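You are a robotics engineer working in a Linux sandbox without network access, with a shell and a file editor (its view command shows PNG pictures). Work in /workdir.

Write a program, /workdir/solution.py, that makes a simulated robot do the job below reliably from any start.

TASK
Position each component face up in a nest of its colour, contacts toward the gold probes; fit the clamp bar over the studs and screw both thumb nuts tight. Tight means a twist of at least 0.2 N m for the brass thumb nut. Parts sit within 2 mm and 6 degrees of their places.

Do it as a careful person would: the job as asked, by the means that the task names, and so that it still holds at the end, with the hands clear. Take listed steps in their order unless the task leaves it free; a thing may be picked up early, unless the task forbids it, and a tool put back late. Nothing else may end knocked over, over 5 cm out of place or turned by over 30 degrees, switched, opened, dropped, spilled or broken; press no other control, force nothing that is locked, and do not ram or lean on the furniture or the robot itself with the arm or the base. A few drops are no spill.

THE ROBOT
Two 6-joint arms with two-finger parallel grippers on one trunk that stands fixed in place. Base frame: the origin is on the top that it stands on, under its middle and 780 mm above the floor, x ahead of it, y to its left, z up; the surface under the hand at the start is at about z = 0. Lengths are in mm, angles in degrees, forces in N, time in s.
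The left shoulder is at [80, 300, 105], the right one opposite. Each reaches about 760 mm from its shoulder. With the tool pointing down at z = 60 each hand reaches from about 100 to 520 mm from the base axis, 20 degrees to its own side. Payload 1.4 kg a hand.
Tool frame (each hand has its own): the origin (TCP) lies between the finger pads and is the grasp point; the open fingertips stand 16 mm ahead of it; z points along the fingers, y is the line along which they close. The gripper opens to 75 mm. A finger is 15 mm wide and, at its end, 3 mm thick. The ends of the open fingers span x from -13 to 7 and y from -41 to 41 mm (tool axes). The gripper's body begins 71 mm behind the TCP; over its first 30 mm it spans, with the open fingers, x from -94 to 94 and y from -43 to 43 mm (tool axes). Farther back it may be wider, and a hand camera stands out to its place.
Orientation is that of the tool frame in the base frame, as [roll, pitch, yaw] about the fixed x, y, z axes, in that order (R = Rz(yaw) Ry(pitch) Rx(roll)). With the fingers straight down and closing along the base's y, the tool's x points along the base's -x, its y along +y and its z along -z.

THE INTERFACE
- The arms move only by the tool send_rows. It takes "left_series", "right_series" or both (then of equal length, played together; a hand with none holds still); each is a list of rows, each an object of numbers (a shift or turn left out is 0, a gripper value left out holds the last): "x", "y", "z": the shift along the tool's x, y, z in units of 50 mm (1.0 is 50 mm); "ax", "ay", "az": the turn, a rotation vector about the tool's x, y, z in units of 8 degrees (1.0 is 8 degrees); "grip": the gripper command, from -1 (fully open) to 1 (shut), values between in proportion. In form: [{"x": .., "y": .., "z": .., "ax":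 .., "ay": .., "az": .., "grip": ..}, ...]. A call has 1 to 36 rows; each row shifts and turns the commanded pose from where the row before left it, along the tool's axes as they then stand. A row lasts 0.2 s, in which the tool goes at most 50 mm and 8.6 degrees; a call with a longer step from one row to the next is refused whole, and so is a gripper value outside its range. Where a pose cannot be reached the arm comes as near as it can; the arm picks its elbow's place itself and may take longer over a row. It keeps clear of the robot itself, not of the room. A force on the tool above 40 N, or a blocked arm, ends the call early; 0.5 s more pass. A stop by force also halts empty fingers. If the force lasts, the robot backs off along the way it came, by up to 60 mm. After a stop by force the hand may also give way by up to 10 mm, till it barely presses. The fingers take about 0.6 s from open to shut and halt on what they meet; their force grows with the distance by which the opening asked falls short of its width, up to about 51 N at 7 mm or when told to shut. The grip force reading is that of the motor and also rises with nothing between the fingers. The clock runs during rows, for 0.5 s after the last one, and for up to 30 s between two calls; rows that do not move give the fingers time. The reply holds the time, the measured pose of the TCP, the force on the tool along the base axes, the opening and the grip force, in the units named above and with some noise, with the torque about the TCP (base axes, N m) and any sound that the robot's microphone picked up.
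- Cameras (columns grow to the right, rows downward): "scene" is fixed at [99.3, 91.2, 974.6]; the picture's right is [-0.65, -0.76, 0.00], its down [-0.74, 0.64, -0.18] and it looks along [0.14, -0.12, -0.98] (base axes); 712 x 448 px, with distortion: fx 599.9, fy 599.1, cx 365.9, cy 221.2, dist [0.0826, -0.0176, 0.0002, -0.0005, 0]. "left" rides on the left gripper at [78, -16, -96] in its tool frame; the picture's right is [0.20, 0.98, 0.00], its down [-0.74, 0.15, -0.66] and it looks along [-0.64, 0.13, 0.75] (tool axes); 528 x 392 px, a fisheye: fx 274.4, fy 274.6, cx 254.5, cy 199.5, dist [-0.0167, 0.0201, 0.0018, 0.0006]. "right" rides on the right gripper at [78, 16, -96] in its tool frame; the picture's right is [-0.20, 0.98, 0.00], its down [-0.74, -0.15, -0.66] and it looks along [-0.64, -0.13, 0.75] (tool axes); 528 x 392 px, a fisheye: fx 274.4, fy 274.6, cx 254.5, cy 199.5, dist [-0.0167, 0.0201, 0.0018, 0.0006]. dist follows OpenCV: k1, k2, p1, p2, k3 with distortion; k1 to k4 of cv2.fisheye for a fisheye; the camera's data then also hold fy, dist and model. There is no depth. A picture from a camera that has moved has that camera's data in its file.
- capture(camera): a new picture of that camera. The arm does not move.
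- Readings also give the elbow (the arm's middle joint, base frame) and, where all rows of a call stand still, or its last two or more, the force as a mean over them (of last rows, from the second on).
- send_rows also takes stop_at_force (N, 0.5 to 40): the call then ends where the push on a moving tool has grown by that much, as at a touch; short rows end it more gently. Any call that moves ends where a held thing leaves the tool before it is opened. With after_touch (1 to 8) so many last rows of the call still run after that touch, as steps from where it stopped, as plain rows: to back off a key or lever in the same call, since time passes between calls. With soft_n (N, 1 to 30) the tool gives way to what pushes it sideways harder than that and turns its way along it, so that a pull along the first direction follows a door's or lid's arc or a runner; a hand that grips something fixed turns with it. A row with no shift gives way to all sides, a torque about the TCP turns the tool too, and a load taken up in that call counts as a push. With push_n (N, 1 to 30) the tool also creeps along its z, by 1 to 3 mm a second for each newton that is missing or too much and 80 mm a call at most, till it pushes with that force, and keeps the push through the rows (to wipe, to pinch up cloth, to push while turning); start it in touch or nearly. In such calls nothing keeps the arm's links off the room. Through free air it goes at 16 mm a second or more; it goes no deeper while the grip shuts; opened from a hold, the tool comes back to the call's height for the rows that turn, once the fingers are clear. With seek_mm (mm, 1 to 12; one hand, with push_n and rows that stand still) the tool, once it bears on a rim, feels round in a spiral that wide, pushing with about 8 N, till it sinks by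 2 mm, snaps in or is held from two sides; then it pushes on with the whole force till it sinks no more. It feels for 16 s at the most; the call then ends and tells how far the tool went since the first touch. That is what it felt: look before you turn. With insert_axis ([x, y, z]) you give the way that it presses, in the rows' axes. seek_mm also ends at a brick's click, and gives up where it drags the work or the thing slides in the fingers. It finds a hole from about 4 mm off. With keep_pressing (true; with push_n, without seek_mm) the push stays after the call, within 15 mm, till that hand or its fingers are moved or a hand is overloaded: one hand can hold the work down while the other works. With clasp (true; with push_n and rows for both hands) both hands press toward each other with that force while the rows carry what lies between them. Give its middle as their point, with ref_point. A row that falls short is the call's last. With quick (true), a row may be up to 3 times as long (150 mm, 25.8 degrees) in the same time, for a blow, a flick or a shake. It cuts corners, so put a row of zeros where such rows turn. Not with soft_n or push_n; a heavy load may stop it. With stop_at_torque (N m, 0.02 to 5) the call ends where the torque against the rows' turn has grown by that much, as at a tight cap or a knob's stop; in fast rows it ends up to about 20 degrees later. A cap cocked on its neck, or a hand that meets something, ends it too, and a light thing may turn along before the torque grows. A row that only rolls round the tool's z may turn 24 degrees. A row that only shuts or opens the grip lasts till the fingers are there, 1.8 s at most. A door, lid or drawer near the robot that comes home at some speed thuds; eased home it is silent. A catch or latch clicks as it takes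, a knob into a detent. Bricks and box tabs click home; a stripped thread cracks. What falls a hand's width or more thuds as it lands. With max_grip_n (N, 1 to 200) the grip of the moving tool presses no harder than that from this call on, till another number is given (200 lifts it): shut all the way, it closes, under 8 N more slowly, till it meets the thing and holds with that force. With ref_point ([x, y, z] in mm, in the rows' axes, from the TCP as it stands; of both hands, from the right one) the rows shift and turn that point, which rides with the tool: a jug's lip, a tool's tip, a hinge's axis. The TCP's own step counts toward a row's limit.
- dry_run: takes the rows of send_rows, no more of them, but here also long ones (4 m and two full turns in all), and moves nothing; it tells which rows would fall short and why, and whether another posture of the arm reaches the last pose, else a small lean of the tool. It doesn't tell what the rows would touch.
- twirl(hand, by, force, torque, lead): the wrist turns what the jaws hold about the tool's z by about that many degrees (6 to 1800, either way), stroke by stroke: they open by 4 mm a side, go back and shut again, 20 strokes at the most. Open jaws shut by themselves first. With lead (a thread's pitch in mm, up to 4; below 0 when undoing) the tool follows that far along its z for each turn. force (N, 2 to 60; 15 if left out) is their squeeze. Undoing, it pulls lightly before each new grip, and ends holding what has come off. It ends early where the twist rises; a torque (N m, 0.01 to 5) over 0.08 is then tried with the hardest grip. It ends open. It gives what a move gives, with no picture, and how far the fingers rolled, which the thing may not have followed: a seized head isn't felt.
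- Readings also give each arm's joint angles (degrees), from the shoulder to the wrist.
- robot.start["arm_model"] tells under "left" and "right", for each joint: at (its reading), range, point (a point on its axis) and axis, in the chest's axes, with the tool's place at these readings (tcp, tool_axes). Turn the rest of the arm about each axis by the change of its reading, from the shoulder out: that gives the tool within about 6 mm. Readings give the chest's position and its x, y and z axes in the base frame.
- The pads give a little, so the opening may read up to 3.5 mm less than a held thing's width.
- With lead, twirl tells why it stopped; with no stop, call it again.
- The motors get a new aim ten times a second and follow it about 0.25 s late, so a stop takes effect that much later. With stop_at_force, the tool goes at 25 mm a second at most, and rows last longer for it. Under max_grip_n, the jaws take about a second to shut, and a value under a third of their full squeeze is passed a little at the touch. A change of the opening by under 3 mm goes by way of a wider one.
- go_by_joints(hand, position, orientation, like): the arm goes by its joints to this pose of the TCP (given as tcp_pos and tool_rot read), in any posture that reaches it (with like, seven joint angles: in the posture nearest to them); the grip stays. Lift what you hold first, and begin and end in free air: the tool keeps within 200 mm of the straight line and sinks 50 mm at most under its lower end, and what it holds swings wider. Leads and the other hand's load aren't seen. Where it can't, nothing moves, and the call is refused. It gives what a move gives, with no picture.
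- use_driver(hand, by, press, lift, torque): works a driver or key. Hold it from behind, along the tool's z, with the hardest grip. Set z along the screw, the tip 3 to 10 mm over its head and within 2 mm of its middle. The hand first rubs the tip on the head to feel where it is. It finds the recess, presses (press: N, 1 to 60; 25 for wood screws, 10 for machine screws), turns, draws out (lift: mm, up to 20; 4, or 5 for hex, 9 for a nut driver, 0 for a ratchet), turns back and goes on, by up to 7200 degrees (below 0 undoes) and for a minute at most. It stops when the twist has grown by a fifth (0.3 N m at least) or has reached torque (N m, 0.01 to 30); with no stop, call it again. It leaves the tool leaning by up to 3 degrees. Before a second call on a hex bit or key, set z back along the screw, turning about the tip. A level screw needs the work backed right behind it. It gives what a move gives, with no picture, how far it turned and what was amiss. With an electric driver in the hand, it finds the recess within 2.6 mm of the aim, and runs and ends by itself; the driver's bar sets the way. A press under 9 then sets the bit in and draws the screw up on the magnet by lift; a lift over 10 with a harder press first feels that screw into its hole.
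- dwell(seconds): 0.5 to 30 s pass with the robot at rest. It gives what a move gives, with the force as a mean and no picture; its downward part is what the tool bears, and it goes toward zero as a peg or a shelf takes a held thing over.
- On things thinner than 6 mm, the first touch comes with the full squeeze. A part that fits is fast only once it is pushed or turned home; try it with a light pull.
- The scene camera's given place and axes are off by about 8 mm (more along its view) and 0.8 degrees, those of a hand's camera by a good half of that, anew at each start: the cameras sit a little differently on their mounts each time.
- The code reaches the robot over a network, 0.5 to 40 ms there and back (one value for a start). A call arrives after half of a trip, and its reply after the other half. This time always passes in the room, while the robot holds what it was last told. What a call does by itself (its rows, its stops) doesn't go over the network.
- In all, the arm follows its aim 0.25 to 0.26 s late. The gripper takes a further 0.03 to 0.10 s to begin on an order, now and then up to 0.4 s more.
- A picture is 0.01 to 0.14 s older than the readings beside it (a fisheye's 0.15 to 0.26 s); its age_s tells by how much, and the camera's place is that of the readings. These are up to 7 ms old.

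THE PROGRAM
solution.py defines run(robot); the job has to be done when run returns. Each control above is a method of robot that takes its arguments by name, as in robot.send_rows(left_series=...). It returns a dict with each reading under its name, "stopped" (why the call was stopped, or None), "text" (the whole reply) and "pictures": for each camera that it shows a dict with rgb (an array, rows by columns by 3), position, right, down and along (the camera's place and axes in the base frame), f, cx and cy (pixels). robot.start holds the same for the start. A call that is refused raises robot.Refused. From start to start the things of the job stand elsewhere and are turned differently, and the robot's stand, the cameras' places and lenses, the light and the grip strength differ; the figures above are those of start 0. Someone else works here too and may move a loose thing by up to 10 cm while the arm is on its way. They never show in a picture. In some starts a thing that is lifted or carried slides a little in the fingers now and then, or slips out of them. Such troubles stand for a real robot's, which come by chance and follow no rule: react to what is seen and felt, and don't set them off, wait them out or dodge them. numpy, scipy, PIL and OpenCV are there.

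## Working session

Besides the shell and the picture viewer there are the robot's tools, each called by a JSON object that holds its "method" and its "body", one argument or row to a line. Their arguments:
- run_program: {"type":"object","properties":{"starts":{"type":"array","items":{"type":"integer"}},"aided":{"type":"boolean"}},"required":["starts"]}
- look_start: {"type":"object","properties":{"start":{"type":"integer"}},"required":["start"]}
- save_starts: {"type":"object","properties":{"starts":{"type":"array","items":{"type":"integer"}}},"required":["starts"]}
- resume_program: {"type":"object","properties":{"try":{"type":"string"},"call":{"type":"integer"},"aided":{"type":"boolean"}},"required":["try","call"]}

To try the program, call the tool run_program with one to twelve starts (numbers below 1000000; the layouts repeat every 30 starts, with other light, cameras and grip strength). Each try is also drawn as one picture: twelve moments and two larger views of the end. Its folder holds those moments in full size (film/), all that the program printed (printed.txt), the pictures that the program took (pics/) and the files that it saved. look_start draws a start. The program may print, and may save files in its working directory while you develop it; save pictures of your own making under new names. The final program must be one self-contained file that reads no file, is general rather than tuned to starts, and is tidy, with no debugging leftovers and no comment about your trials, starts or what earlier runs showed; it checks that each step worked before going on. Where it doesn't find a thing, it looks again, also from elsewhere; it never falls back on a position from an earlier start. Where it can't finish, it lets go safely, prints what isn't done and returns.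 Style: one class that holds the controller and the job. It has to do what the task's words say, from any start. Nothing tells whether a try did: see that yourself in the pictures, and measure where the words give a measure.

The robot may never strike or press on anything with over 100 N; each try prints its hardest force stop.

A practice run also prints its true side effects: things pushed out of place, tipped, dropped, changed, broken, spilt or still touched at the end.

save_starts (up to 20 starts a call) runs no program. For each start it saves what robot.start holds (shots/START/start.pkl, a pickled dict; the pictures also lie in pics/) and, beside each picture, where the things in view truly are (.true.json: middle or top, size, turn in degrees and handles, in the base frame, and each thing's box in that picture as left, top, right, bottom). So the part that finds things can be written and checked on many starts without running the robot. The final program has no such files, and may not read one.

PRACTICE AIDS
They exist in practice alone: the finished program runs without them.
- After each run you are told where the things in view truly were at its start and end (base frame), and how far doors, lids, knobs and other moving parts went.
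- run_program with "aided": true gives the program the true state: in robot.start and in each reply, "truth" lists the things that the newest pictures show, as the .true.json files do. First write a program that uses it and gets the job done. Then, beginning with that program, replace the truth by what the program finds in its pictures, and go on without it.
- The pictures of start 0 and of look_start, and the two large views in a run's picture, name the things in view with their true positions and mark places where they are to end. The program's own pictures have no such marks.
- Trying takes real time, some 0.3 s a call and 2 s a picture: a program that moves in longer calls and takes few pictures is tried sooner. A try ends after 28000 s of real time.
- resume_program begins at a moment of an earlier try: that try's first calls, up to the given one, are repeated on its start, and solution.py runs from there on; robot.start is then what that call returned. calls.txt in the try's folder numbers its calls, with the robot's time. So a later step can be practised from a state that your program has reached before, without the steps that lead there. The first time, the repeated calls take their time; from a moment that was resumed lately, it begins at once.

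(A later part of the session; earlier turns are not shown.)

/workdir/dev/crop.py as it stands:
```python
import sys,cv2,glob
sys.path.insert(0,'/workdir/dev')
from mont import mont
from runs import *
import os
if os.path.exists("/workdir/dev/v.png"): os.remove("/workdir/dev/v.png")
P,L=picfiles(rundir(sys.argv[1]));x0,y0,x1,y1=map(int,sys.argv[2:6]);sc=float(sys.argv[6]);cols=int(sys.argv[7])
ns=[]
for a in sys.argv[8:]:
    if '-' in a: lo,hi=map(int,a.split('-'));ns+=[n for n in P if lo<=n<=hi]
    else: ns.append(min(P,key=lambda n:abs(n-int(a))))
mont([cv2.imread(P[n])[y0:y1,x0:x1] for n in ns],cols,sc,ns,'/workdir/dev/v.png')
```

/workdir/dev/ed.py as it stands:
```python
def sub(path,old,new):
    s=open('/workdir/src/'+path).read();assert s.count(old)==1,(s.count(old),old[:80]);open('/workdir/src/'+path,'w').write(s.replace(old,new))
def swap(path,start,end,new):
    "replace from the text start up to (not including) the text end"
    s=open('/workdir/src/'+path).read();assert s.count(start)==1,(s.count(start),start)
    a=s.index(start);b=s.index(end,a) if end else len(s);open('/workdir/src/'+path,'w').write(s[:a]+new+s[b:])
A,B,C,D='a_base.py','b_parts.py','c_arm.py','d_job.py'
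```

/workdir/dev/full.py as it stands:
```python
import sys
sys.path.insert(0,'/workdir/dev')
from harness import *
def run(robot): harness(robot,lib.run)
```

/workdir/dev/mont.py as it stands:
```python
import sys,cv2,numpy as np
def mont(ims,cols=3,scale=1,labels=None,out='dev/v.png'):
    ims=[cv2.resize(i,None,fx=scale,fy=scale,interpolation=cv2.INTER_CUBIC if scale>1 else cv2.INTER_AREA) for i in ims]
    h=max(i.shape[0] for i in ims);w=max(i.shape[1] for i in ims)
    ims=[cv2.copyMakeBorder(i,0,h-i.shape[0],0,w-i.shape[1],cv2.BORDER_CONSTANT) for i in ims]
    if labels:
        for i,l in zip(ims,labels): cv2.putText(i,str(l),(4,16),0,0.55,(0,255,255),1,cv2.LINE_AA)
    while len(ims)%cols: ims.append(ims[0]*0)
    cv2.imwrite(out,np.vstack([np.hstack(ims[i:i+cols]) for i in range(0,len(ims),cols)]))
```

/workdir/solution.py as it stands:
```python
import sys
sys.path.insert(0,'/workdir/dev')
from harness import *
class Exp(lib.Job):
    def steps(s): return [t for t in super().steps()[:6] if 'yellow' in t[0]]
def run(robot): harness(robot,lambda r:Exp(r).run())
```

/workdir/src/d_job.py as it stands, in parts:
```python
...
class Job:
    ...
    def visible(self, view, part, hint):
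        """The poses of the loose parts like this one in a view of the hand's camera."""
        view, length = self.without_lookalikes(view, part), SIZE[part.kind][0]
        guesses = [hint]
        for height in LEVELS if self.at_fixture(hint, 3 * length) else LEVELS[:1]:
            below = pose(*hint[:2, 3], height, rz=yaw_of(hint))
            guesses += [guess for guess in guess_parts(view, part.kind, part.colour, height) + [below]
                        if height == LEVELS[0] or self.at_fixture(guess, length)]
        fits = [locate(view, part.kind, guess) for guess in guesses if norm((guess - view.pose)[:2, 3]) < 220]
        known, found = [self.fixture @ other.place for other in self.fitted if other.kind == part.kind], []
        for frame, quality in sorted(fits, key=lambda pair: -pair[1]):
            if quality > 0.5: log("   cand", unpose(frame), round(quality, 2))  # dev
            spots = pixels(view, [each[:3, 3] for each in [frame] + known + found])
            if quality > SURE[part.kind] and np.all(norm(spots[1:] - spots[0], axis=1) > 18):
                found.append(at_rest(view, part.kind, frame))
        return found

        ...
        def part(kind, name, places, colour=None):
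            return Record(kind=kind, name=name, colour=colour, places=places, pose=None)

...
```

```bash
cd /workdir && W=150 dev/lg 024_start10 405 470 "dry|bins|fixture" | head -50; python3 dev/crop.py 024_start10 90 20 420 260 1.5 3 416 419 422 425 428 431
```

```text
[405 405]    SYNC [-0.35  1.42 -2.63 -0.49 -0.32 -0.23]
[407 408] DROP red component [ 34. -21.  81.]
[409 412]   fell [([198.0, 105.0, 30.0], 0), ([185.0, 189.0, 36.0], 0)]
[410 413] TROUBLE seating a red component it is not in the fingers
[413 421] scene [171.36 133.28   0.     0.     0.    97.43]
[413 421] bins [(array([235., 514.], dtype=float32), array([381., 600.], dtype=float32)), (array([228., 641.], dtype=float32), array([384., 727.], dty
[413 421] FIT red component
[414 425]    SYNC [ 1.29 -0.67 -1.15 -0.   -0.16  0.82]
[417 427]    fixture [-1.23  0.26  0.6  -0.03  0.4  -0.07] 0.98 194
[417 427]   check red component [ 0.09  1.51 -0.49 -1.92 -5.26 -2.34] 0.0 0.81 T
[419 428]   lookout [186.43 170.05  80.74] left
[419 428]    cand [ 184.54  180.02   32.4    -0.62    1.01 -141.98] 0.95
[419 428]    cand [ 184.98  179.78   31.7    -0.05    0.96 -141.88] 0.95
[419 428]    cand [ 184.21  180.11   32.92   -1.36    0.5  -142.19] 0.95
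[419 428]    cand [ 145.09  178.     34.27   -5.53    8.4  -166.06] 0.75
[419 428]    cand [ 182.08  176.64   36.7     0.65   14.98 -145.7 ] 0.68
[419 428]    cand [ 172.58  187.26   55.57   -1.27   -5.54 -167.18] 0.63
[421 432]   lookout [177.28  88.59   0.  ] left
[421 432]    cand [198.23  94.73  28.32   0.4   -2.36   8.64] 0.95
[421 432]    cand [199.36  93.66  26.58  -0.71  -3.13   8.68] 0.95
[421 432]    cand [196.11  96.4   31.49   1.34  -0.39   7.65] 0.94
[421 432]    cand [ 186.6   177.99   30.85    1.73   -0.23 -141.96] 0.94
[421 432]    cand [ 187.21  178.04   29.86    3.02   -0.7  -141.95] 0.94
[421 432]    cand [ 186.07  177.95   31.69    0.69    0.16 -141.96] 0.94
[421 432]    cand [ 145.85  171.38   36.97    0.04  -21.89 -177.  ] 0.59
[421 432]    cand [ 173.16  178.29   50.83  -10.9     2.09 -125.12] 0.58
[421 432]    cand [177.07 110.88  55.78  12.84   1.45  43.47] 0.53
[423 435]   lookout [165.04 177.76   0.  ] left
[423 435]    cand [ 185.72  179.05   31.04   -0.39    1.33 -141.4 ] 0.95
[423 435]    cand [ 185.33  179.24   31.75   -0.44    0.91 -141.49] 0.95
[423 435]    cand [ 184.7   179.56   32.72   -1.05    0.84 -141.64] 0.95
[423 435]    cand [199.23  95.2   25.43  -0.84  -3.53   9.95] 0.94
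[423 435]    cand [197.06  97.93  28.38  -0.1   -2.93  10.21] 0.93
[423 435]    cand [193.79 102.25  33.11   1.22  -1.83   9.96] 0.91
[423 435]    cand [ 147.49  173.59   25.9    -2.6    -2.3  -167.42] 0.76
[423 435]    cand [ 144.79  177.17   33.92   -3.44    2.39 -168.55] 0.7
[423 435]    cand [192.77 120.48  34.08   3.37   3.49  -5.38] 0.67
[423 435]    cand [ 171.91  186.54   54.75   -3.89  -10.84 -170.3 ] 0.63
[423 435]    cand [161.74 177.47  10.37  -9.25  -7.61  99.37] 0.62
[423 435]   scene guesses [([698.0, -476.0], 0.8), ([701.0, -427.0], 0.73), ([696.0, -389.0], 0.72), ([703.0, -319.0], 0.85), ([698.0, -298.0], 0.7), 
[426 442] scene [172.73 133.46   0.     0.     0.    98.91]
[426 442] bins [(array([235., 509.], dtype=float32), array([381., 598.], dtype=float32)), (array([229., 637.], dtype=float32), array([384., 727.], dty
[426 442]   scene guesses [([695.0, 160.0], 0.67), ([690.0, 208.0], 0.66), ([693.0, 273.0], 0.84)]
[427 447]    SYNC [ 1.63 -1.47  0.81 -0.17  0.24  1.12]
[430 449]   lookout [177.28  88.59   0.  ] left
[430 449]    cand [198.03  94.52  28.19   0.28  -1.74   8.84] 0.95
[430 449]    cand [199.17  93.58  26.42  -0.32  -3.16   9.49] 0.95
[430 449]    cand [196.42  95.9   30.72   1.46  -0.61   8.4 ] 0.94
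[430 449]    cand [ 187.08  177.94   29.88    2.64   -0.71 -142.18] 0.94
[430 449]    cand [ 186.39  177.9    30.95    1.11   -0.15 -142.03] 0.94
```

View /workdir/dev/v.png

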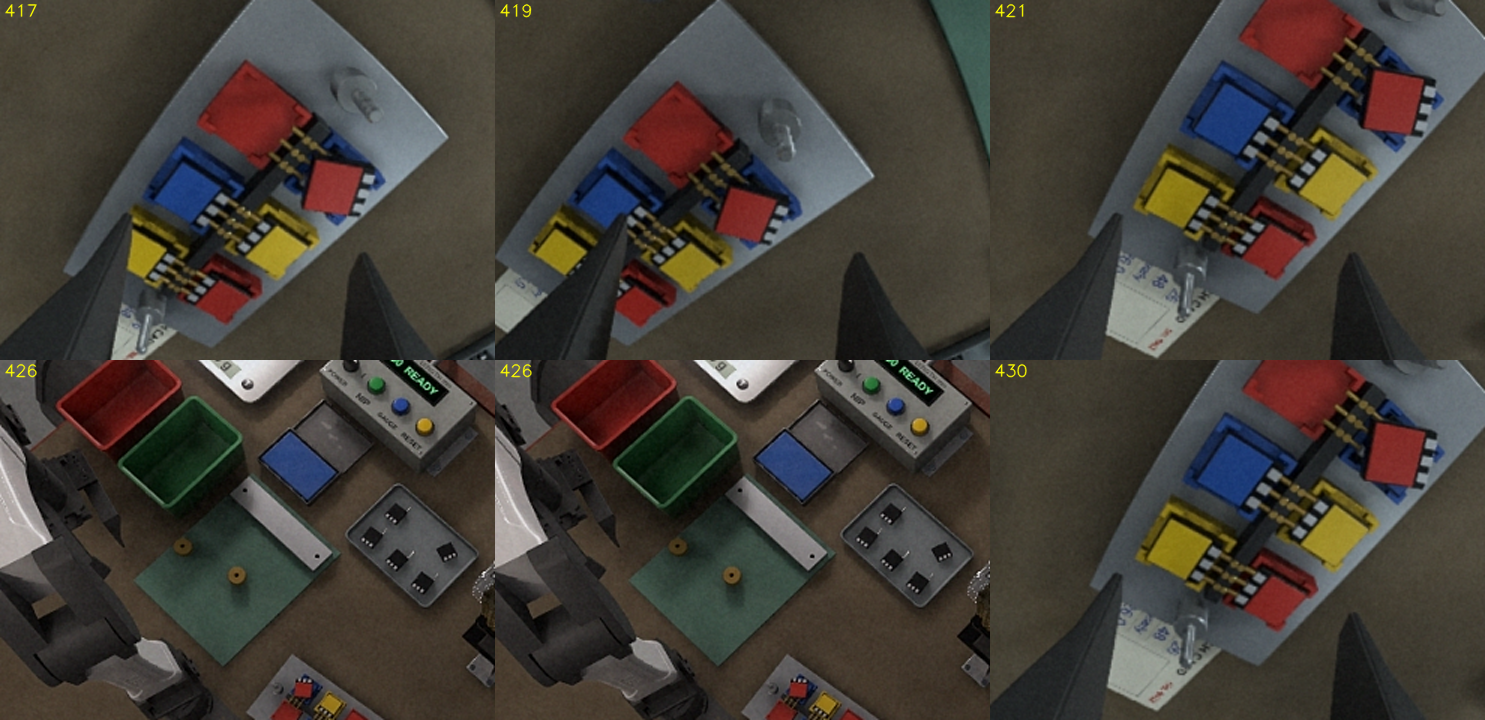

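```bash
cd /workdir/dev && python3 - <<'EOF'
from ed import *
sub(D,'for other in self.fitted if other.kind == part.kind], []','for other in self.fitted if other.name == part.name], []')
EOF
cp full.py ../solution.py
```

```text
(no output)
```

{"method": "run_program", "body": {
  "starts": [0,1,4,7,8,9],
  "aided": true
}}

```text
start 0: the program ran to its end; ended at 871 s after 701 calls; force stops 0; side effects: none; picture: runs/030_start0/film.png
truly, at the start (base frame, mm): test fixture middle [195.0, -64.0, 28.0], turned -155.0 degrees; red component middle [162.0, 88.0, 7.0], turned -66.0 degrees; blue component middle [266.0, 123.0, 7.0], turned 92.0 degrees; yellow component middle [419.0, 104.0, 3.0], turned -121.0 degrees; blue component middle [282.0, 189.0, 7.0], turned 135.0 degrees; yellow component middle [335.0, -41.0, 3.0], turned 7.0 degrees; red component middle [343.0, 32.0, 3.0], turned 76.0 degrees; clamp bar middle [340.0, 148.0, 9.0], turned -90.0 degrees; brass thumb nut middle [209.0, 194.0, 13.0], turned 56.0 degrees; brass thumb nut middle [163.0, 253.0, 9.0], turned 4.0 degrees; second near bristle tuft middle [414.0, -238.0, 115.0], turned to -0.0 degrees (shut 0.0, open 50.0); finished component middle [308.0, -375.0, 27.0], turned -89.0 degrees; second near bristle tips middle [414.0, -238.0, 147.0], slid to -0.0 (shut 0.0, open 28.0); finished component middle [351.0, -375.0, 27.0], turned -90.0 degrees; parts scale tare button middle [464.0, 345.0, 19.0], slid to -0.0 (shut 0.0, open 2.0); good bin middle [310.0, 310.0, 30.0], turned -88.0 degrees
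truly, at the end (base frame, mm): test fixture middle [195.0, -64.0, 28.0], turned -155.0 degrees; red component middle [223.0, -26.0, 29.0], turned 25.0 degrees; blue component middle [186.0, -43.0, 29.0], turned 25.0 degrees; yellow component middle [205.0, -84.0, 29.0], turned -155.0 degrees; blue component middle [242.0, -67.0, 29.0], turned -155.0 degrees; yellow component middle [147.0, -61.0, 29.0], turned 25.0 degrees; red component middle [167.0, -102.0, 29.0], turned -155.0 degrees; clamp bar middle [194.0, -64.0, 38.0], turned 25.0 degrees; brass thumb nut middle [264.0, -32.0, 51.0], turned 21.0 degrees; brass thumb nut middle [126.0, -96.0, 51.0], turned 128.0 degrees; finished component middle [265.0, -441.0, 10.0], turned -89.0 degrees; upper front blister tray middle [287.0, -441.0, 26.0], turned -90.0 degrees; blister tray middle [287.0, -441.0, 9.0], turned -90.0 degrees; hex key middle [175.0, -640.0, 3.0], turned -75.0 degrees; finished component middle [308.0, -441.0, 27.0], turned -88.0 degrees; reject bin middle [310.0, 440.0, 30.0], turned -90.0 degrees
truly, parts that move: second near bristle tuft turns from 0 (shut) to 50 (open) degrees: -0 at the start, -0 to -0 on the way, -0 at the end; second near bristle tips slides from 0 (shut) to 28 (open) mm: -0 at the start, -0 to -0 on the way, -0 at the end; parts scale tare button slides from 0 (shut) to 2 (open) mm: -0 at the start, -0 to -0 on the way, -0 at the end; first near bristle tuft turns from 0 (shut) to 50 (open) degrees: 0 at the start, 0 to 0 on the way, 0 at the end; first near bristle tips slides from 0 (shut) to 28 (open) mm: -0 at the start, -0 to -0 on the way, -0 at the end; reset button slides from 0 (shut) to 4 (open) mm: -0 at the start, -0 to -0 on the way, -0 at the end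; first left bristle tuft turns from 0 (shut) to 50 (open) degrees: 0 at the start, 0 to 0 on the way, 0 at the end; first left bristle tips slides from 0 (shut) to 28 (open) mm: -0 at the start, -0 to -0 on the way, -0 at the end
seating a red component: it is no longer where it was seen
Done.

start 1: the program ran to its end; ended at 762 s after 770 calls; force stops 0; side effects: none; picture: runs/030_start1/film.png
truly, at the start (base frame, mm): test fixture middle [227.0, -63.0, 29.0], turned -141.0 degrees; red component middle [464.0, 158.0, 3.0], turned -139.0 degrees; blue component middle [283.0, 219.0, 7.0], turned -96.0 degrees; yellow component middle [334.0, 274.0, 7.0], turned -162.0 degrees; blue component middle [238.0, 176.0, 7.0], turned 136.0 degrees; yellow component middle [233.0, 344.0, 3.0], turned 139.0 degrees; red component middle [316.0, 106.0, 7.0], turned 0.0 degrees; clamp bar middle [390.0, 198.0, 9.0], turned -90.0 degrees; brass thumb nut middle [403.0, 51.0, 9.0], turned -34.0 degrees; brass thumb nut middle [302.0, 148.0, 13.0], turned 74.0 degrees; finished component middle [401.0, -325.0, 27.0], turned -90.0 degrees; finished component middle [358.0, -325.0, 27.0], turned -89.0 degrees; finished component middle [444.0, -324.0, 27.0], turned -90.0 degrees; finished component middle [401.0, -358.0, 27.0], turned -89.0 degrees; finished component middle [444.0, -357.0, 27.0], turned -89.0 degrees; second near bristle tuft middle [464.0, -188.0, 115.0], turned to -0.0 degrees (shut 0.0, open 50.0)
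truly, at the end (base frame, mm): test fixture middle [227.0, -63.0, 29.0], turned -141.0 degrees; red component middle [208.0, -107.0, 30.0], turned -141.0 degrees; blue component middle [273.0, -54.0, 30.0], turned -141.0 degrees; yellow component middle [180.0, -72.0, 29.0], turned 39.0 degrees; blue component middle [213.0, -46.0, 29.0], turned 39.0 degrees; yellow component middle [241.0, -81.0, 30.0], turned -141.0 degrees; red component middle [245.0, -19.0, 29.0], turned 39.0 degrees; clamp bar middle [227.0, -64.0, 38.0], turned -141.0 degrees; brass thumb nut middle [386.0, -73.0, 9.0], turned 152.0 degrees; brass thumb nut middle [302.0, 148.0, 13.0], turned 74.0 degrees; hex key middle [225.0, -590.0, 3.0], turned -75.0 degrees; finished component middle [315.0, -391.0, 10.0], turned -89.0 degrees; upper front blister tray middle [337.0, -391.0, 26.0], turned -90.0 degrees; blister tray middle [337.0, -391.0, 9.0], turned -90.0 degrees; reject bin middle [360.0, 490.0, 30.0], turned -90.0 degrees; finished component middle [358.0, -391.0, 27.0], turned -88.0 degrees
truly, parts that move: second near bristle tuft turns from 0 (shut) to 50 (open) degrees: -0 at the start, -0 to -0 on the way, -0 at the end; first near bristle tuft turns from 0 (shut) to 50 (open) degrees: 0 at the start, 0 to 0 on the way, 0 at the end; first near bristle tips slides from 0 (shut) to 28 (open) mm: -0 at the start, -0 to -0 on the way, -0 at the end; first left bristle tuft turns from 0 (shut) to 50 (open) degrees: 0 at the start, 0 to 5.6 on the way, 0.1 at the end; parts scale tare button slides from 0 (shut) to 2 (open) mm: -0 at the start, -0 to -0 on the way, -0 at the end; gauge button slides from 0 (shut) to 4 (open) mm: -0 at the start, -0 to -0 on the way, -0 at the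 end; first left bristle tips slides from 0 (shut) to 28 (open) mm: -0 at the start, -0 to -0 on the way, -0 at the end; second near bristle tips slides from 0 (shut) to 28 (open) mm: -0 at the start, -0 to -0 on the way, -0 at the end
tightening a thumb nut: the thumb nut does not sit in its place
tightening a thumb nut: it is no longer where it was seen
tightening a thumb nut: it lies where no hand can take it
tightening a thumb nut: the hand did not get to it
tightening a thumb nut: it is no longer where it was seen
tightening a thumb nut: it lies where no hand can take it
Not done: tightening a thumb nut, tightening a thumb nut.

start 4: the program ran to its end; ended at 1152 s after 867 calls; force stops 0; side effects: none; picture: runs/030_start4/film.png
truly, at the start (base frame, mm): test fixture middle [345.0, -103.0, 28.0], turned 92.0 degrees; red component middle [222.0, 182.0, 7.0], turned 116.0 degrees; blue component middle [214.0, 348.0, 3.0], turned -134.0 degrees; yellow component middle [361.0, 49.0, 3.0], turned 23.0 degrees; blue component middle [272.0, 140.0, 7.0], turned -102.0 degrees; yellow component middle [253.0, 257.0, 7.0], turned -146.0 degrees; red component middle [308.0, 40.0, 3.0], turned -100.0 degrees; clamp bar middle [390.0, 198.0, 9.0], turned -90.0 degrees; brass thumb nut middle [306.0, 261.0, 13.0], turned -65.0 degrees; brass thumb nut middle [343.0, 207.0, 13.0], turned 88.0 degrees; finished component middle [401.0, -325.0, 27.0], turned -90.0 degrees; finished component middle [358.0, -325.0, 27.0], turned -89.0 degrees; finished component middle [444.0, -324.0, 27.0], turned -90.0 degrees; finished component middle [401.0, -358.0, 27.0], turned -89.0 degrees; good bin middle [360.0, 360.0, 30.0], turned -88.0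 degrees; finished component middle [444.0, -357.0, 27.0], turned -89.0 degrees
truly, at the end (base frame, mm): test fixture middle [345.0, -103.0, 28.0], turned 92.0 degrees; red component middle [321.0, -62.0, 29.0], turned 93.0 degrees; blue component middle [368.0, -102.0, 29.0], turned -88.0 degrees; yellow component middle [366.0, -60.0, 29.0], turned -88.0 degrees; blue component middle [324.0, -146.0, 29.0], turned 92.0 degrees; yellow component middle [322.0, -104.0, 29.0], turned 93.0 degrees; red component middle [369.0, -144.0, 29.0], turned -87.0 degrees; clamp bar middle [345.0, -103.0, 38.0], turned 93.0 degrees; brass thumb nut middle [342.0, -27.0, 51.0], turned 21.0 degrees; brass thumb nut middle [348.0, -179.0, 51.0], turned -16.0 degrees; hex key middle [225.0, -590.0, 3.0], turned -75.0 degrees; finished component middle [315.0, -391.0, 10.0], turned -89.0 degrees; upper front blister tray middle [337.0, -391.0, 26.0], turned -90.0 degrees; blister tray middle [337.0, -391.0, 9.0], turned -90.0 degrees; reject bin middle [360.0, 490.0, 30.0], turned -90.0 degrees; finished component middle [358.0, -391.0, 27.0], turned -88.0 degrees
truly, parts that move: second near bristle tuft turns from 0 (shut) to 50 (open) degrees: -0 at the start, -7.3 to 0.1 on the way, 0.1 at the end; first near bristle tuft turns from 0 (shut) to 50 (open) degrees: 0 at the start, -16 to 0.1 on the way, 0.1 at the end; first near bristle tips slides from 0 (shut) to 28 (open) mm: -0 at the start, -0 to -0 on the way, -0 at the end; first left bristle tuft turns from 0 (shut) to 50 (open) degrees: 0 at the start, 0 to 0.1 on the way, 0.1 at the end; first left bristle tips slides from 0 (shut) to 28 (open) mm: -0 at the start, -0 to -0 on the way, -0 at the end; second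 near bristle tips slides from 0 (shut) to 28 (open) mm: -0 at the start, -0 to -0 on the way, -0 at the end
seating a red component: it does not lie flat
fitting the clamp bar: it is not in the fingers
tightening a thumb nut: it was lost from view
Done.

start 7: the program ran to its end; ended at 332 s after 307 calls; force stops 0; side effects: none; picture: runs/030_start7/film.png
truly, at the start (base frame, mm): test fixture middle [228.0, -89.0, 28.0], turned 126.0 degrees; red component middle [207.0, 50.0, 7.0], turned -148.0 degrees; blue component middle [187.0, 221.0, 7.0], turned -54.0 degrees; yellow component middle [170.0, 276.0, 3.0], turned -33.0 degrees; blue component middle [284.0, 76.0, 7.0], turned -63.0 degrees; yellow component middle [293.0, 196.0, 7.0], turned -14.0 degrees; red component middle [220.0, 148.0, 7.0], turned 122.0 degrees; clamp bar middle [340.0, 148.0, 9.0], turned -90.0 degrees; brass thumb nut middle [435.0, 102.0, 9.0], turned 167.0 degrees; brass thumb nut middle [289.0, 143.0, 13.0], turned -24.0 degrees; finished component middle [308.0, -375.0, 27.0], turned -89.0 degrees; second near bristle tuft middle [414.0, -238.0, 115.0], turned to -0.0 degrees (shut 0.0, open 50.0); second near bristle tips middle [414.0, -238.0, 147.0], slid to -0.0 (shut 0.0, open 28.0); finished component middle [351.0, -375.0, 27.0], turned -90.0 degrees; parts scale tare button middle [464.0, 345.0, 19.0], slid to -0.0 (shut 0.0, open 2.0); good bin middle [310.0, 310.0, 30.0], turned -88.0 degrees
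truly, at the end (base frame, mm): test fixture middle [228.0, -89.0, 28.0], turned 126.0 degrees; red component middle [207.0, 50.0, 7.0], turned -148.0 degrees; blue component middle [187.0, 221.0, 7.0], turned -54.0 degrees; yellow component middle [170.0, 276.0, 3.0], turned -33.0 degrees; blue component middle [185.0, 141.0, 7.0], turned 1.0 degrees; yellow component middle [293.0, 196.0, 7.0], turned -14.0 degrees; red component middle [185.0, -69.0, 29.0], turned 126.0 degrees; clamp bar middle [340.0, 148.0, 9.0], turned -90.0 degrees; brass thumb nut middle [435.0, 102.0, 9.0], turned 167.0 degrees; brass thumb nut middle [289.0, 143.0, 13.0], turned -24.0 degrees; parts mat middle [250.0, 148.0, 2.0], turned -90.0 degrees; hex key middle [175.0, -640.0, 3.0], turned -75.0 degrees; finished component middle [265.0, -441.0, 10.0], turned -89.0 degrees; good bin middle [310.0, 310.0, 30.0], turned -88.0 degrees; upper front blister tray middle [287.0, -441.0, 26.0], turned -90.0 degrees; blister tray middle [287.0, -441.0, 9.0], turned -90.0 degrees
truly, parts that move: second near bristle tuft turns from 0 (shut) to 50 (open) degrees: -0 at the start, -0 to -0 on the way, -0 at the end; second near bristle tips slides from 0 (shut) to 28 (open) mm: -0 at the start, -0 to -0 on the way, -0 at the end; parts scale tare button slides from 0 (shut) to 2 (open) mm: -0 at the start, -0 to -0 on the way, -0 at the end; first near bristle tuft turns from 0 (shut) to 50 (open) degrees: 0 at the start, 0 to 0 on the way, 0 at the end; first near bristle tips slides from 0 (shut) to 28 (open) mm: -0 at the start, -0 to -0 on the way, -0 at the end
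seating a blue component: the fixture is not where it was
seating a blue component: the fixture is not where it was
seating a blue component: the fixture is not where it was
seating a blue component: the fixture is not where it was
seating a blue component: the fixture is not where it was
seating a blue component: the fixture is not where it was
Not done: seating a blue component, seating a blue component, seating a yellow component, seating a yellow component, seating a red component, checking the components, fitting the clamp bar, tightening a thumb nut, tightening a thumb nut.

start 8: the program ran to its end; ended at 1048 s after 776 calls; force stops 0; side effects: none; picture: runs/030_start8/film.png
truly, at the start (base frame, mm): test fixture middle [183.0, -65.0, 28.0], turned 146.0 degrees; red component middle [172.0, 129.0, 7.0], turned -143.0 degrees; blue component middle [222.0, 100.0, 7.0], turned 109.0 degrees; yellow component middle [170.0, 188.0, 7.0], turned 43.0 degrees; blue component middle [333.0, -29.0, 3.0], turned -12.0 degrees; yellow component middle [281.0, 69.0, 7.0], turned -179.0 degrees; red component middle [174.0, 85.0, 7.0], turned -100.0 degrees; clamp bar middle [340.0, 148.0, 9.0], turned -90.0 degrees; brass thumb nut middle [269.0, 220.0, 13.0], turned 39.0 degrees; brass thumb nut middle [271.0, 139.0, 13.0], turned 101.0 degrees; second near bristle tuft middle [414.0, -238.0, 115.0], turned to -0.0 degrees (shut 0.0, open 50.0); parts scale tare button middle [464.0, 345.0, 19.0], slid to -0.0 (shut 0.0, open 2.0); second near bristle tips middle [414.0, -238.0, 147.0], slid to -0.0 (shut 0.0, open 28.0); finished component middle [308.0, -375.0, 27.0], turned -89.0 degrees; good bin middle [310.0, 310.0, 30.0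], turned -88.0 degrees; finished component middle [351.0, -375.0, 27.0], turned -90.0 degrees
truly, at the end (base frame, mm): test fixture middle [183.0, -65.0, 28.0], turned 146.0 degrees; red component middle [230.0, -70.0, 29.0], turned -34.0 degrees; blue component middle [205.0, -107.0, 29.0], turned 146.0 degrees; yellow component middle [161.0, -23.0, 29.0], turned -34.0 degrees; blue component middle [196.0, -46.0, 29.0], turned -35.0 degrees; yellow component middle [170.0, -83.0, 29.0], turned 145.0 degrees; red component middle [136.0, -60.0, 29.0], turned 145.0 degrees; clamp bar middle [184.0, -65.0, 38.0], turned 146.0 degrees; brass thumb nut middle [120.0, -22.0, 51.0], turned 142.0 degrees; brass thumb nut middle [246.0, -108.0, 51.0], turned 39.0 degrees; finished component middle [265.0, -441.0, 10.0], turned -89.0 degrees; upper front blister tray middle [287.0, -441.0, 26.0], turned -90.0 degrees; blister tray middle [287.0, -441.0, 9.0], turned -90.0 degrees; reject bin middle [310.0, 440.0, 30.0], turned -90.0 degrees; finished component middle [308.0, -441.0, 27.0], turned -88.0 degrees; hex key middle [175.0, -640.0, 3.0], turned -75.0 degrees
truly, parts that move: second near bristle tuft turns from 0 (shut) to 50 (open) degrees: -0 at the start, -6.7 to -0 on the way, -0 at the end; parts scale tare button slides from 0 (shut) to 2 (open) mm: -0 at the start, -0 to -0 on the way, -0 at the end; second near bristle tips slides from 0 (shut) to 28 (open) mm: -0 at the start, -0 to -0 on the way, -0 at the end; first near bristle tuft turns from 0 (shut) to 50 (open) degrees: 0 at the start, -7.2 to 0 on the way, -0 at the end; first near bristle tips slides from 0 (shut) to 28 (open) mm: -0 at the start, -0 to -0 on the way, -0 at the end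; first left bristle tuft turns from 0 (shut) to 50 (open) degrees: 0 at the start, 0 to 0 on the way, 0 at the end; first left bristle tips slides from 0 (shut) to 28 (open) mm: -0 at the start, -0 to -0 on the way, -0 at the end
seating a yellow component: there is no room to put it down
seating a red component: there is no room to put it down
Done.

start 9: the program ran to its end; ended at 970 s after 720 calls; force stops 0; side effects: none; picture: runs/030_start9/film.png
truly, at the start (base frame, mm): test fixture middle [228.0, -68.0, 28.0], turned -91.0 degrees; red component middle [185.0, 253.0, 6.0], turned -80.0 degrees; blue component middle [256.0, 211.0, 7.0], turned -14.0 degrees; yellow component middle [160.0, 146.0, 7.0], turned 73.0 degrees; blue component middle [162.0, 65.0, 7.0], turned 101.0 degrees; yellow component middle [265.0, 75.0, 7.0], turned 83.0 degrees; red component middle [220.0, 148.0, 7.0], turned 122.0 degrees; clamp bar middle [340.0, 148.0, 9.0], turned -90.0 degrees; brass thumb nut middle [358.0, -17.0, 9.0], turned 7.0 degrees; brass thumb nut middle [276.0, 165.0, 13.0], turned 13.0 degrees; parts scale tare button middle [464.0, 345.0, 19.0], slid to -0.0 (shut 0.0, open 2.0); good bin middle [310.0, 310.0, 30.0], turned -88.0 degrees; second near bristle tuft middle [414.0, -238.0, 115.0], turned to -0.0 degrees (shut 0.0, open 50.0); finished component middle [308.0, -375.0, 27.0], turned -89.0 degrees; second near bristle tips middle [414.0, -238.0, 147.0], slid to -0.0 (shut 0.0, open 28.0); finished component middle [351.0, -375.0, 27.0], turned -90.0 degrees
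truly, at the end (base frame, mm): test fixture middle [228.0, -68.0, 28.0], turned -91.0 degrees; red component middle [206.0, -26.0, 29.0], turned 89.0 degrees; blue component middle [206.0, -68.0, 29.0], turned 89.0 degrees; yellow component middle [205.0, -110.0, 29.0], turned 89.0 degrees; blue component middle [251.0, -27.0, 29.0], turned -91.0 degrees; yellow component middle [250.0, -68.0, 29.0], turned -91.0 degrees; red component middle [250.0, -111.0, 29.0], turned -91.0 degrees; clamp bar middle [228.0, -69.0, 38.0], turned -91.0 degrees; brass thumb nut middle [226.0, -144.0, 51.0], turned -54.0 degrees; brass thumb nut middle [229.0, 8.0, 51.0], turned -96.0 degrees; finished component middle [265.0, -441.0, 10.0], turned -89.0 degrees; hex key middle [175.0, -640.0, 3.0], turned -75.0 degrees; upper front blister tray middle [287.0, -441.0, 26.0], turned -90.0 degrees; blister tray middle [287.0, -441.0, 9.0], turned -90.0 degrees; reject bin middle [310.0, 440.0, 30.0], turned -90.0 degrees; finished component middle [308.0, -441.0, 27.0], turned -88.0 degrees
truly, parts that move: parts scale tare button slides from 0 (shut) to 2 (open) mm: -0 at the start, -0 to -0 on the way, -0 at the end; second near bristle tuft turns from 0 (shut) to 50 (open) degrees: -0 at the start, -0 to -0 on the way, -0 at the end; second near bristle tips slides from 0 (shut) to 28 (open) mm: -0 at the start, -0 to -0 on the way, -0 at the end; first near bristle tuft turns from 0 (shut) to 50 (open) degrees: 0 at the start, 0 to 0 on the way, 0 at the end; first near bristle tips slides from 0 (shut) to 28 (open) mm: -0 at the start, -0 to -0 on the way, -0 at the end; first left bristle tuft turns from 0 (shut) to 50 (open) degrees: 0 at the start, 0 to 0 on the way, 0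 at the end; first left bristle tips slides from 0 (shut) to 28 (open) mm: -0 at the start, -0 to -0 on the way, -0 at the end
seating a red component: there is no room to put it down
Done.
```

```bash
cd /workdir && dev/sm 030 | cut -c1-260
```

```text
== 030_start0

5 FIT red |S|l 0 0 0 0 32 0.0|33 !! it is no longer where it was seen|
37 FIT red |l 180 0 0 0 28 0.02|A|J|J|S|
80 FIT blue |l 0 0 0 0 21 0.11|S|A|J|J|
125 FIT blue |l 180 0 0 0 32 0.17|A|
165 FIT yellow |l 0 0 0 0 18 0.29|A|J|
208 FIT yellow |l 180 0 0 0 13 0.14|S|A|
248 FIT red |S|l 90 0 0 0 24 0.3|S|spot 130 0|r 180 0 0 0 29 0.0|S|S|S|S|A|
341 FIT clamp bar|l 180 0 0 0 31 0.34|S|S|A|
377 FIT thumb nut|S|l 210 0 0 0 18 0.01|A|S|S|510 STOP 12 (left hand): the torque grew by the amount asked|twist [0.0 0.13 0.17 0.25 0.33 0.27 0.37 0.44 0.45]|
520 FIT thumb nut|r 120 -23 0 0 15 0.04|S|l 270 15 0 0 22 0.13|l 60 0 0 0 25 0.02|A|S|687 STOP 11 (left hand): the torque grew by the amount asked|twist [0.0 0.15 0.14 0.31 0.29 0.38 0.43 0.51]|S|real 1158 cpu 73|
== 030_start1

5 FIT red |l 180 0 0 0 29 0.14|S|A|S|
63 FIT yellow |l 180 -23 -18 13 16 0.17|spot 190 20|S|l 180 0 0 0 30 0.0|S|A|J|J|
131 FIT yellow |l 270 15 0 0 23 0.05|S|spot 130 80|l 0 0 0 0 32 0.0|A|
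192 FIT blue |S|l 180 0 0 0 32 0.02|A|S|
233 FIT blue |l 0 0 0 0 32 0.07|A|J|J|A|
285 FIT red |l 0 0 0 0 14 0.2|S|A|J|S|
329 FIT clamp bar|S|l 0 0 0 0 18 0.29|S|A|
361 FIT thumb nut|l 240 0 0 0 21 0.1|S|A|J|J|A|S|419 !! the thumb nut does not sit in its place|
422 FIT thumb nut|l 0 70 0 0 22 0.45|S|spot 170 40|S|l 0 70 0 0 29 0.0|spot 250 120|l 0 70 0 0 40 0.0|spot 250 180|l 0 70 0 0 34 0.01|spot 390 120|l 0 70 0 0 36 0.02|S|spot 390 -100|S|S|S|r 180 -70 0 0 19 0.02|657 !! it is no longer where it was seen|
661 FIT thumb nut|680 !! it lies where no hand can take it|S|
684 FIT thumb nut|r 0 70 0 0 20 0.04|712 !! the hand did not get to it|
716 FIT thumb nut|S|r 180 -70 0 0 20 0.02|742 !! it is no longer where it was seen|S|
747 FIT thumb nut|766 !! it lies where no hand can take it|S|real 1005 cpu 117|
== 030_start4

5 FIT red |l 180 0 0 0 30 0.05|A|
59 FIT yellow |l 90 -15 0 0 34 0.01|S|spot 250 20|S|r 180 0 0 0 25 0.0|S|S|A|J|
140 FIT yellow |r 0 0 0 0 6 0.26|S|A|
181 FIT blue |r 180 0 0 0 6 0.13|A|J|
225 FIT blue |l 180 0 0 0 15 0.05|spot 150 40|S|r 0 0 0 0 24 0.0|S|A|J|S|
292 FIT red |r 0 0 0 0 15 0.18|S|A|J|J|A|S|349 !! it does not lie flat|
353 FIT red |r 0 0 0 0 17 0.39|S|S|A|J|J|A|S|
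424 FIT clamp bar|l 0 0 0 13 15 0.41|S|spot 230 20|S|S|r 180 0 0 0 24 0.0|471 STOP 6 (right hand): the held thing left the tool|473 !! it is not in the fingers|
476 FIT clamp bar|r 0 0 0 0 23 0.09|S|A|
518 FIT thumb nut|S|l 300 0 0 0 30 0.17|S|S|A|S|588 !! it was lost from view|S|S|680 STOP 10 (right hand): the torque grew by the amount asked|twist [0.0 0.13 0.22 0.23 0.3 0.35 0.47 0.49]|
689 FIT thumb nut|l 0 30 0 0 15 0.03|S|S|spot 290 40|S|r 330 0 0 0 18 0.0|S|S|A|J|J|A|852 STOP 12 (right hand): the torque grew by the amount asked|twist [0.0 0.15 0.2 0.33 0.28 0.36 0.38 0.46 0.51]|S|real 1519 cpu 91|
== 030_start7

5 FIT red |S|l 0 0 0 0 24 0.02|A|J|S|
65 FIT blue |l 180 0 0 0 18 0.09|S|A|91 !! the fixture is not where it was|spot 170 120|S|
104 FIT blue |l 180 0 0 0 31 0.0|S|A|132 !! the fixture is not where it was|S|spot 170 120|
145 FIT blue |l 180 0 0 0 31 0.0|A|170 !! the fixture is not where it was|S|spot 170 120|S|
184 FIT blue |l 180 0 0 0 31 0.0|S|A|212 !! the fixture is not where it was|spot 170 120|
224 FIT blue |l 180 0 0 0 31 0.0|A|249 !! the fixture is not where it was|S|spot 170 120|
262 FIT blue |l 180 0 0 0 31 0.0|A|293 !! the fixture is not where it was|S|S|spot 170 120|real 463 cpu 25|
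== 030_start8

5 FIT red |S|l 0 0 0 0 34 0.22|A|J|S|
63 FIT blue |l 180 0 0 0 15 0.2|A|J|S|
108 FIT blue |S|S|l 0 0 0 0 19 0.05|A|
152 FIT yellow |l 90 -15 0 0 44 0.15|S|spot 290 -20|S|l 0 0 0 0 27 0.03|S|A|J|
218 FIT yellow |l 270 0 0 0 29 0.06|234 !! there is no room to put it down|spot 270 -20|
245 FIT yellow |l 180 0 0 0 23 0.03|S|A|S|
286 FIT red |S|l 90 0 0 0 33 0.0|302 !! there is no room to put it down|spot 170 120|
313 FIT red |l 180 0 0 0 34 0.01|A|
357 FIT clamp bar|S|S|S|S|l 0 0 0 0 4 0.51|S|A|
429 FIT thumb nut|l 210 23 0 0 25 0.11|spot 170 100|l 0 0 0 0 34 0.0|S|A|J|J|A|J|S|S|602 STOP None ["left hand out of reach approached as far as the arm can: row 3 (row 3: the arm would meet the robots body; short by 0.0 mm and 8.0 degrees)"]|604 STOP None [le
639 FIT thumb nut|S|l 240 0 0 0 35 0.05|S|A|S|762 STOP 11 (right hand): the torque grew by the amount asked|twist [0.0 0.08 0.22 0.26 0.28 0.39 0.37 0.49 0.51]|real 1377 cpu 123|
== 030_start9

5 FIT red |S|S|l 270 15 0 0 28 0.09|spot 130 -100|45 !! there is no room to put it down|S|spot 130 -60|spot 130 -80|
60 FIT red |S|l 180 0 0 0 27 0.0|S|A|J|S|
105 FIT yellow |l 180 0 0 0 35 0.01|S|A|J|
148 FIT yellow |r 0 0 0 0 12 0.1|S|S|S|S|A|
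211 FIT blue |l 0 -15 0 0 9 0.08|spot 330 -60|spot 330 -80|spot 330 -100|spot 350 -100|r 180 0 0 0 27 0.05|S|S|A|
292 FIT blue |r 0 0 0 0 7 0.08|S|A|J|J|A|J|J|A|J|J|
367 FIT red |l 0 0 0 0 31 0.04|A|
412 FIT clamp bar|l 180 0 0 0 35 0.52|S|A|
442 FIT thumb nut|l 300 0 0 0 35 0.11|S|A|S|568 STOP 11 (left hand): the torque grew by the amount asked|twist [0.0 0.12 0.22 0.23 0.41 0.32 0.42 0.44]|
577 FIT thumb nut|S|l 210 0 0 0 24 0.16|S|A|J|J|S|704 STOP 11 (right hand): the torque grew by the amount asked|twist [0.0 0.11 0.14 0.22 0.27 0.31 0.4 0.38 0.45 0.49]|S|real 1299 cpu 79|
```

```bash
cd /workdir && W=130 dev/lg 030_start7 78 92 "dry|bins" | head -30; python3 dev/crop.py 030_start7 0 0 528 392 1.2 2 83 91 ; W=130 dev/lg 030_start1 385 420 "dry|bins|fixture"
```

```text
[79 84]   pick 1 [267.03  53.63   0.73   0.31   1.02  26.46] 0.99
[81 85]   pick 1 [266.55  53.14   1.65   0.47   1.15  26.33] 0.98
[82 86]    settle [ 0.56  1.17 -0.4  -0.12  0.1   0.27]
[83 88]   width 23.4 20.7
[86 91]    in hand [ 0.73  0.03  0.94  0.01  1.37 -0.07] 0.906 0.906 23.4
[86 91]    fixture [ 0.63  0.86 -0.58 -0.24 -0.14  0.05] 0.9 191
[86 91]   AIM 0
[89 94]    in hand [-0.1   0.04  0.18  0.12  1.78 -0.09] 0.937 0.937 23.4
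[89 94]    fixture [ 0.19  0.92 -0.58 -0.33 -0.11  0.09] 0.86 144
[89 94]     felt [3.02 3.21 2.23] [0.1, -1.6, 3.4] T
[89 94]     held [ 0.26 -0.03  0.12]
[91 95]    in hand [-1.03 -0.04 -1.19 -0.01  2.16  0.16] 0.94 0.94 23.4
[91 95]    wide 0.57 0.63
[91 95]    fixture [ 0.81 -0.43  0.4   0.97 -0.11  0.03] 0.57 128
[91 95] TROUBLE seating a blue component the fixture is not where it was
[385 399]   pick 1 [ 414.35   27.33   -1.6     0.17   -0.31 -135.81] 0.98
[386 400]    settle [-0.37  0.37  0.71 -0.06  0.06  0.21]
[387 402]   width 24.4 52.6
[388 403]    SYNC [ 0.41  2.   -4.94 -0.69 -0.   -0.1 ]
[391 410]    in hand [ 1.43  0.48 -2.81 -0.06 -1.89  0.01] 0.961 0.961 24.4
[391 410]    fixture [ 0.18  1.91 -2.48  0.32 -0.31 -0.19] 1.0 65
[391 410]   AIM 0
[393 411]    in hand [ 0.41  0.   -0.45 -0.15 -0.33  0.07] 0.956 0.956 24.4
[393 411]    fixture [ 1.54  1.59 -2.56  0.21 -0.25  0.02] 0.99 67
[395 412]    in hand [-0.06 -0.04  0.15 -0.1  -0.23  0.05] 0.958 0.958 24.4
[395 412]    fixture [ 0.93  1.59 -2.55  0.27 -0.2  -0.02] 1.0 67
[399 415]    in hand [ 1.27  0.09 -1.64  0.07 -0.36  0.09] 0.925 0.925 24.4
[399 415]    fixture [ 0.09  1.86 -3.08  0.38 -0.13 -0.14] 1.0 67
[399 415]     at [ 1.3  -0.8  10.33] [2.7, -2.1, 5.2] T66/3
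[399 415]   JIGGLE
[401 419]    in hand [-0.49 -0.02  0.65  0.01 -0.02  0.11] 0.931 0.931 24.4
[401 419]    fixture [-0.01  1.88 -2.95  0.42 -0.26 -0.16] 1.0 68
[401 419]     at [-0.37 -0.45 10.93] [0.8, -0.4, 2.7] T66/3
[401 419]   JIGGLE
[403 423]    in hand [ 0.04 -0.07 -0.06 -0.07 -0.22 -0.02] 0.947 0.947 24.4
[403 423]    fixture [ 0.12  1.93 -3.06  0.42 -0.22 -0.18] 1.0 69
[403 423]     at [-0.21  0.19 10.89] [-0.3, 0.4, 2.5] T66/3
[403 423]   AIM 0
[405 424]    in hand [-1.02  0.12 -2.01 -0.    0.67  0.13] 0.935 0.935 24.1
[405 424]    fixture [-0.04  2.31 -2.77  0.35 -0.34 -0.25] 1.0 68
[407 425]    in hand [ 0.26  0.05 -0.34  0.04 -0.04  0.09] 0.936 0.936 24.1
[407 425]    fixture [-0.27  2.22 -2.72  0.32 -0.3  -0.22] 1.0 67
[411 429]    in hand [ 0.93  0.1  -1.27  0.1   0.07  0.04] 0.861 0.861 24.1
[411 429]    fixture [ 0.15  1.64 -2.84  0.39 -0.14 -0.1 ] 1.0 68
[411 429]     at [0.51 0.1  9.89] [1.3, -0.8, 3.1] T66/2
[414 431]    fixture [ 0.24  1.94 -2.36  0.43 -0.23 -0.21] 1.0 68
[414 431]   gap -4.52 -0.74 [-3.38 -0.68 58.72]
[414 431]    SYNC [ 0.55 -1.03 -4.07  0.4   0.   -0.  ]
[417 436]    fixture [ 0.99  1.49 -0.57  0.53  0.56 -0.28] 0.82 98
[417 436]   gap -1.76 -0.73 [-14.23  12.47  49.77]
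[419 440]    fixture [ 1.01  1.42 -1.96  0.49  0.05  0.3 ] 1.0 88
[419 440]   gap 5.48 -0.75 [-16.28 -10.35  42.26]
[419 440] TROUBLE tightening a thumb nut the thumb nut does not sit in its place
```

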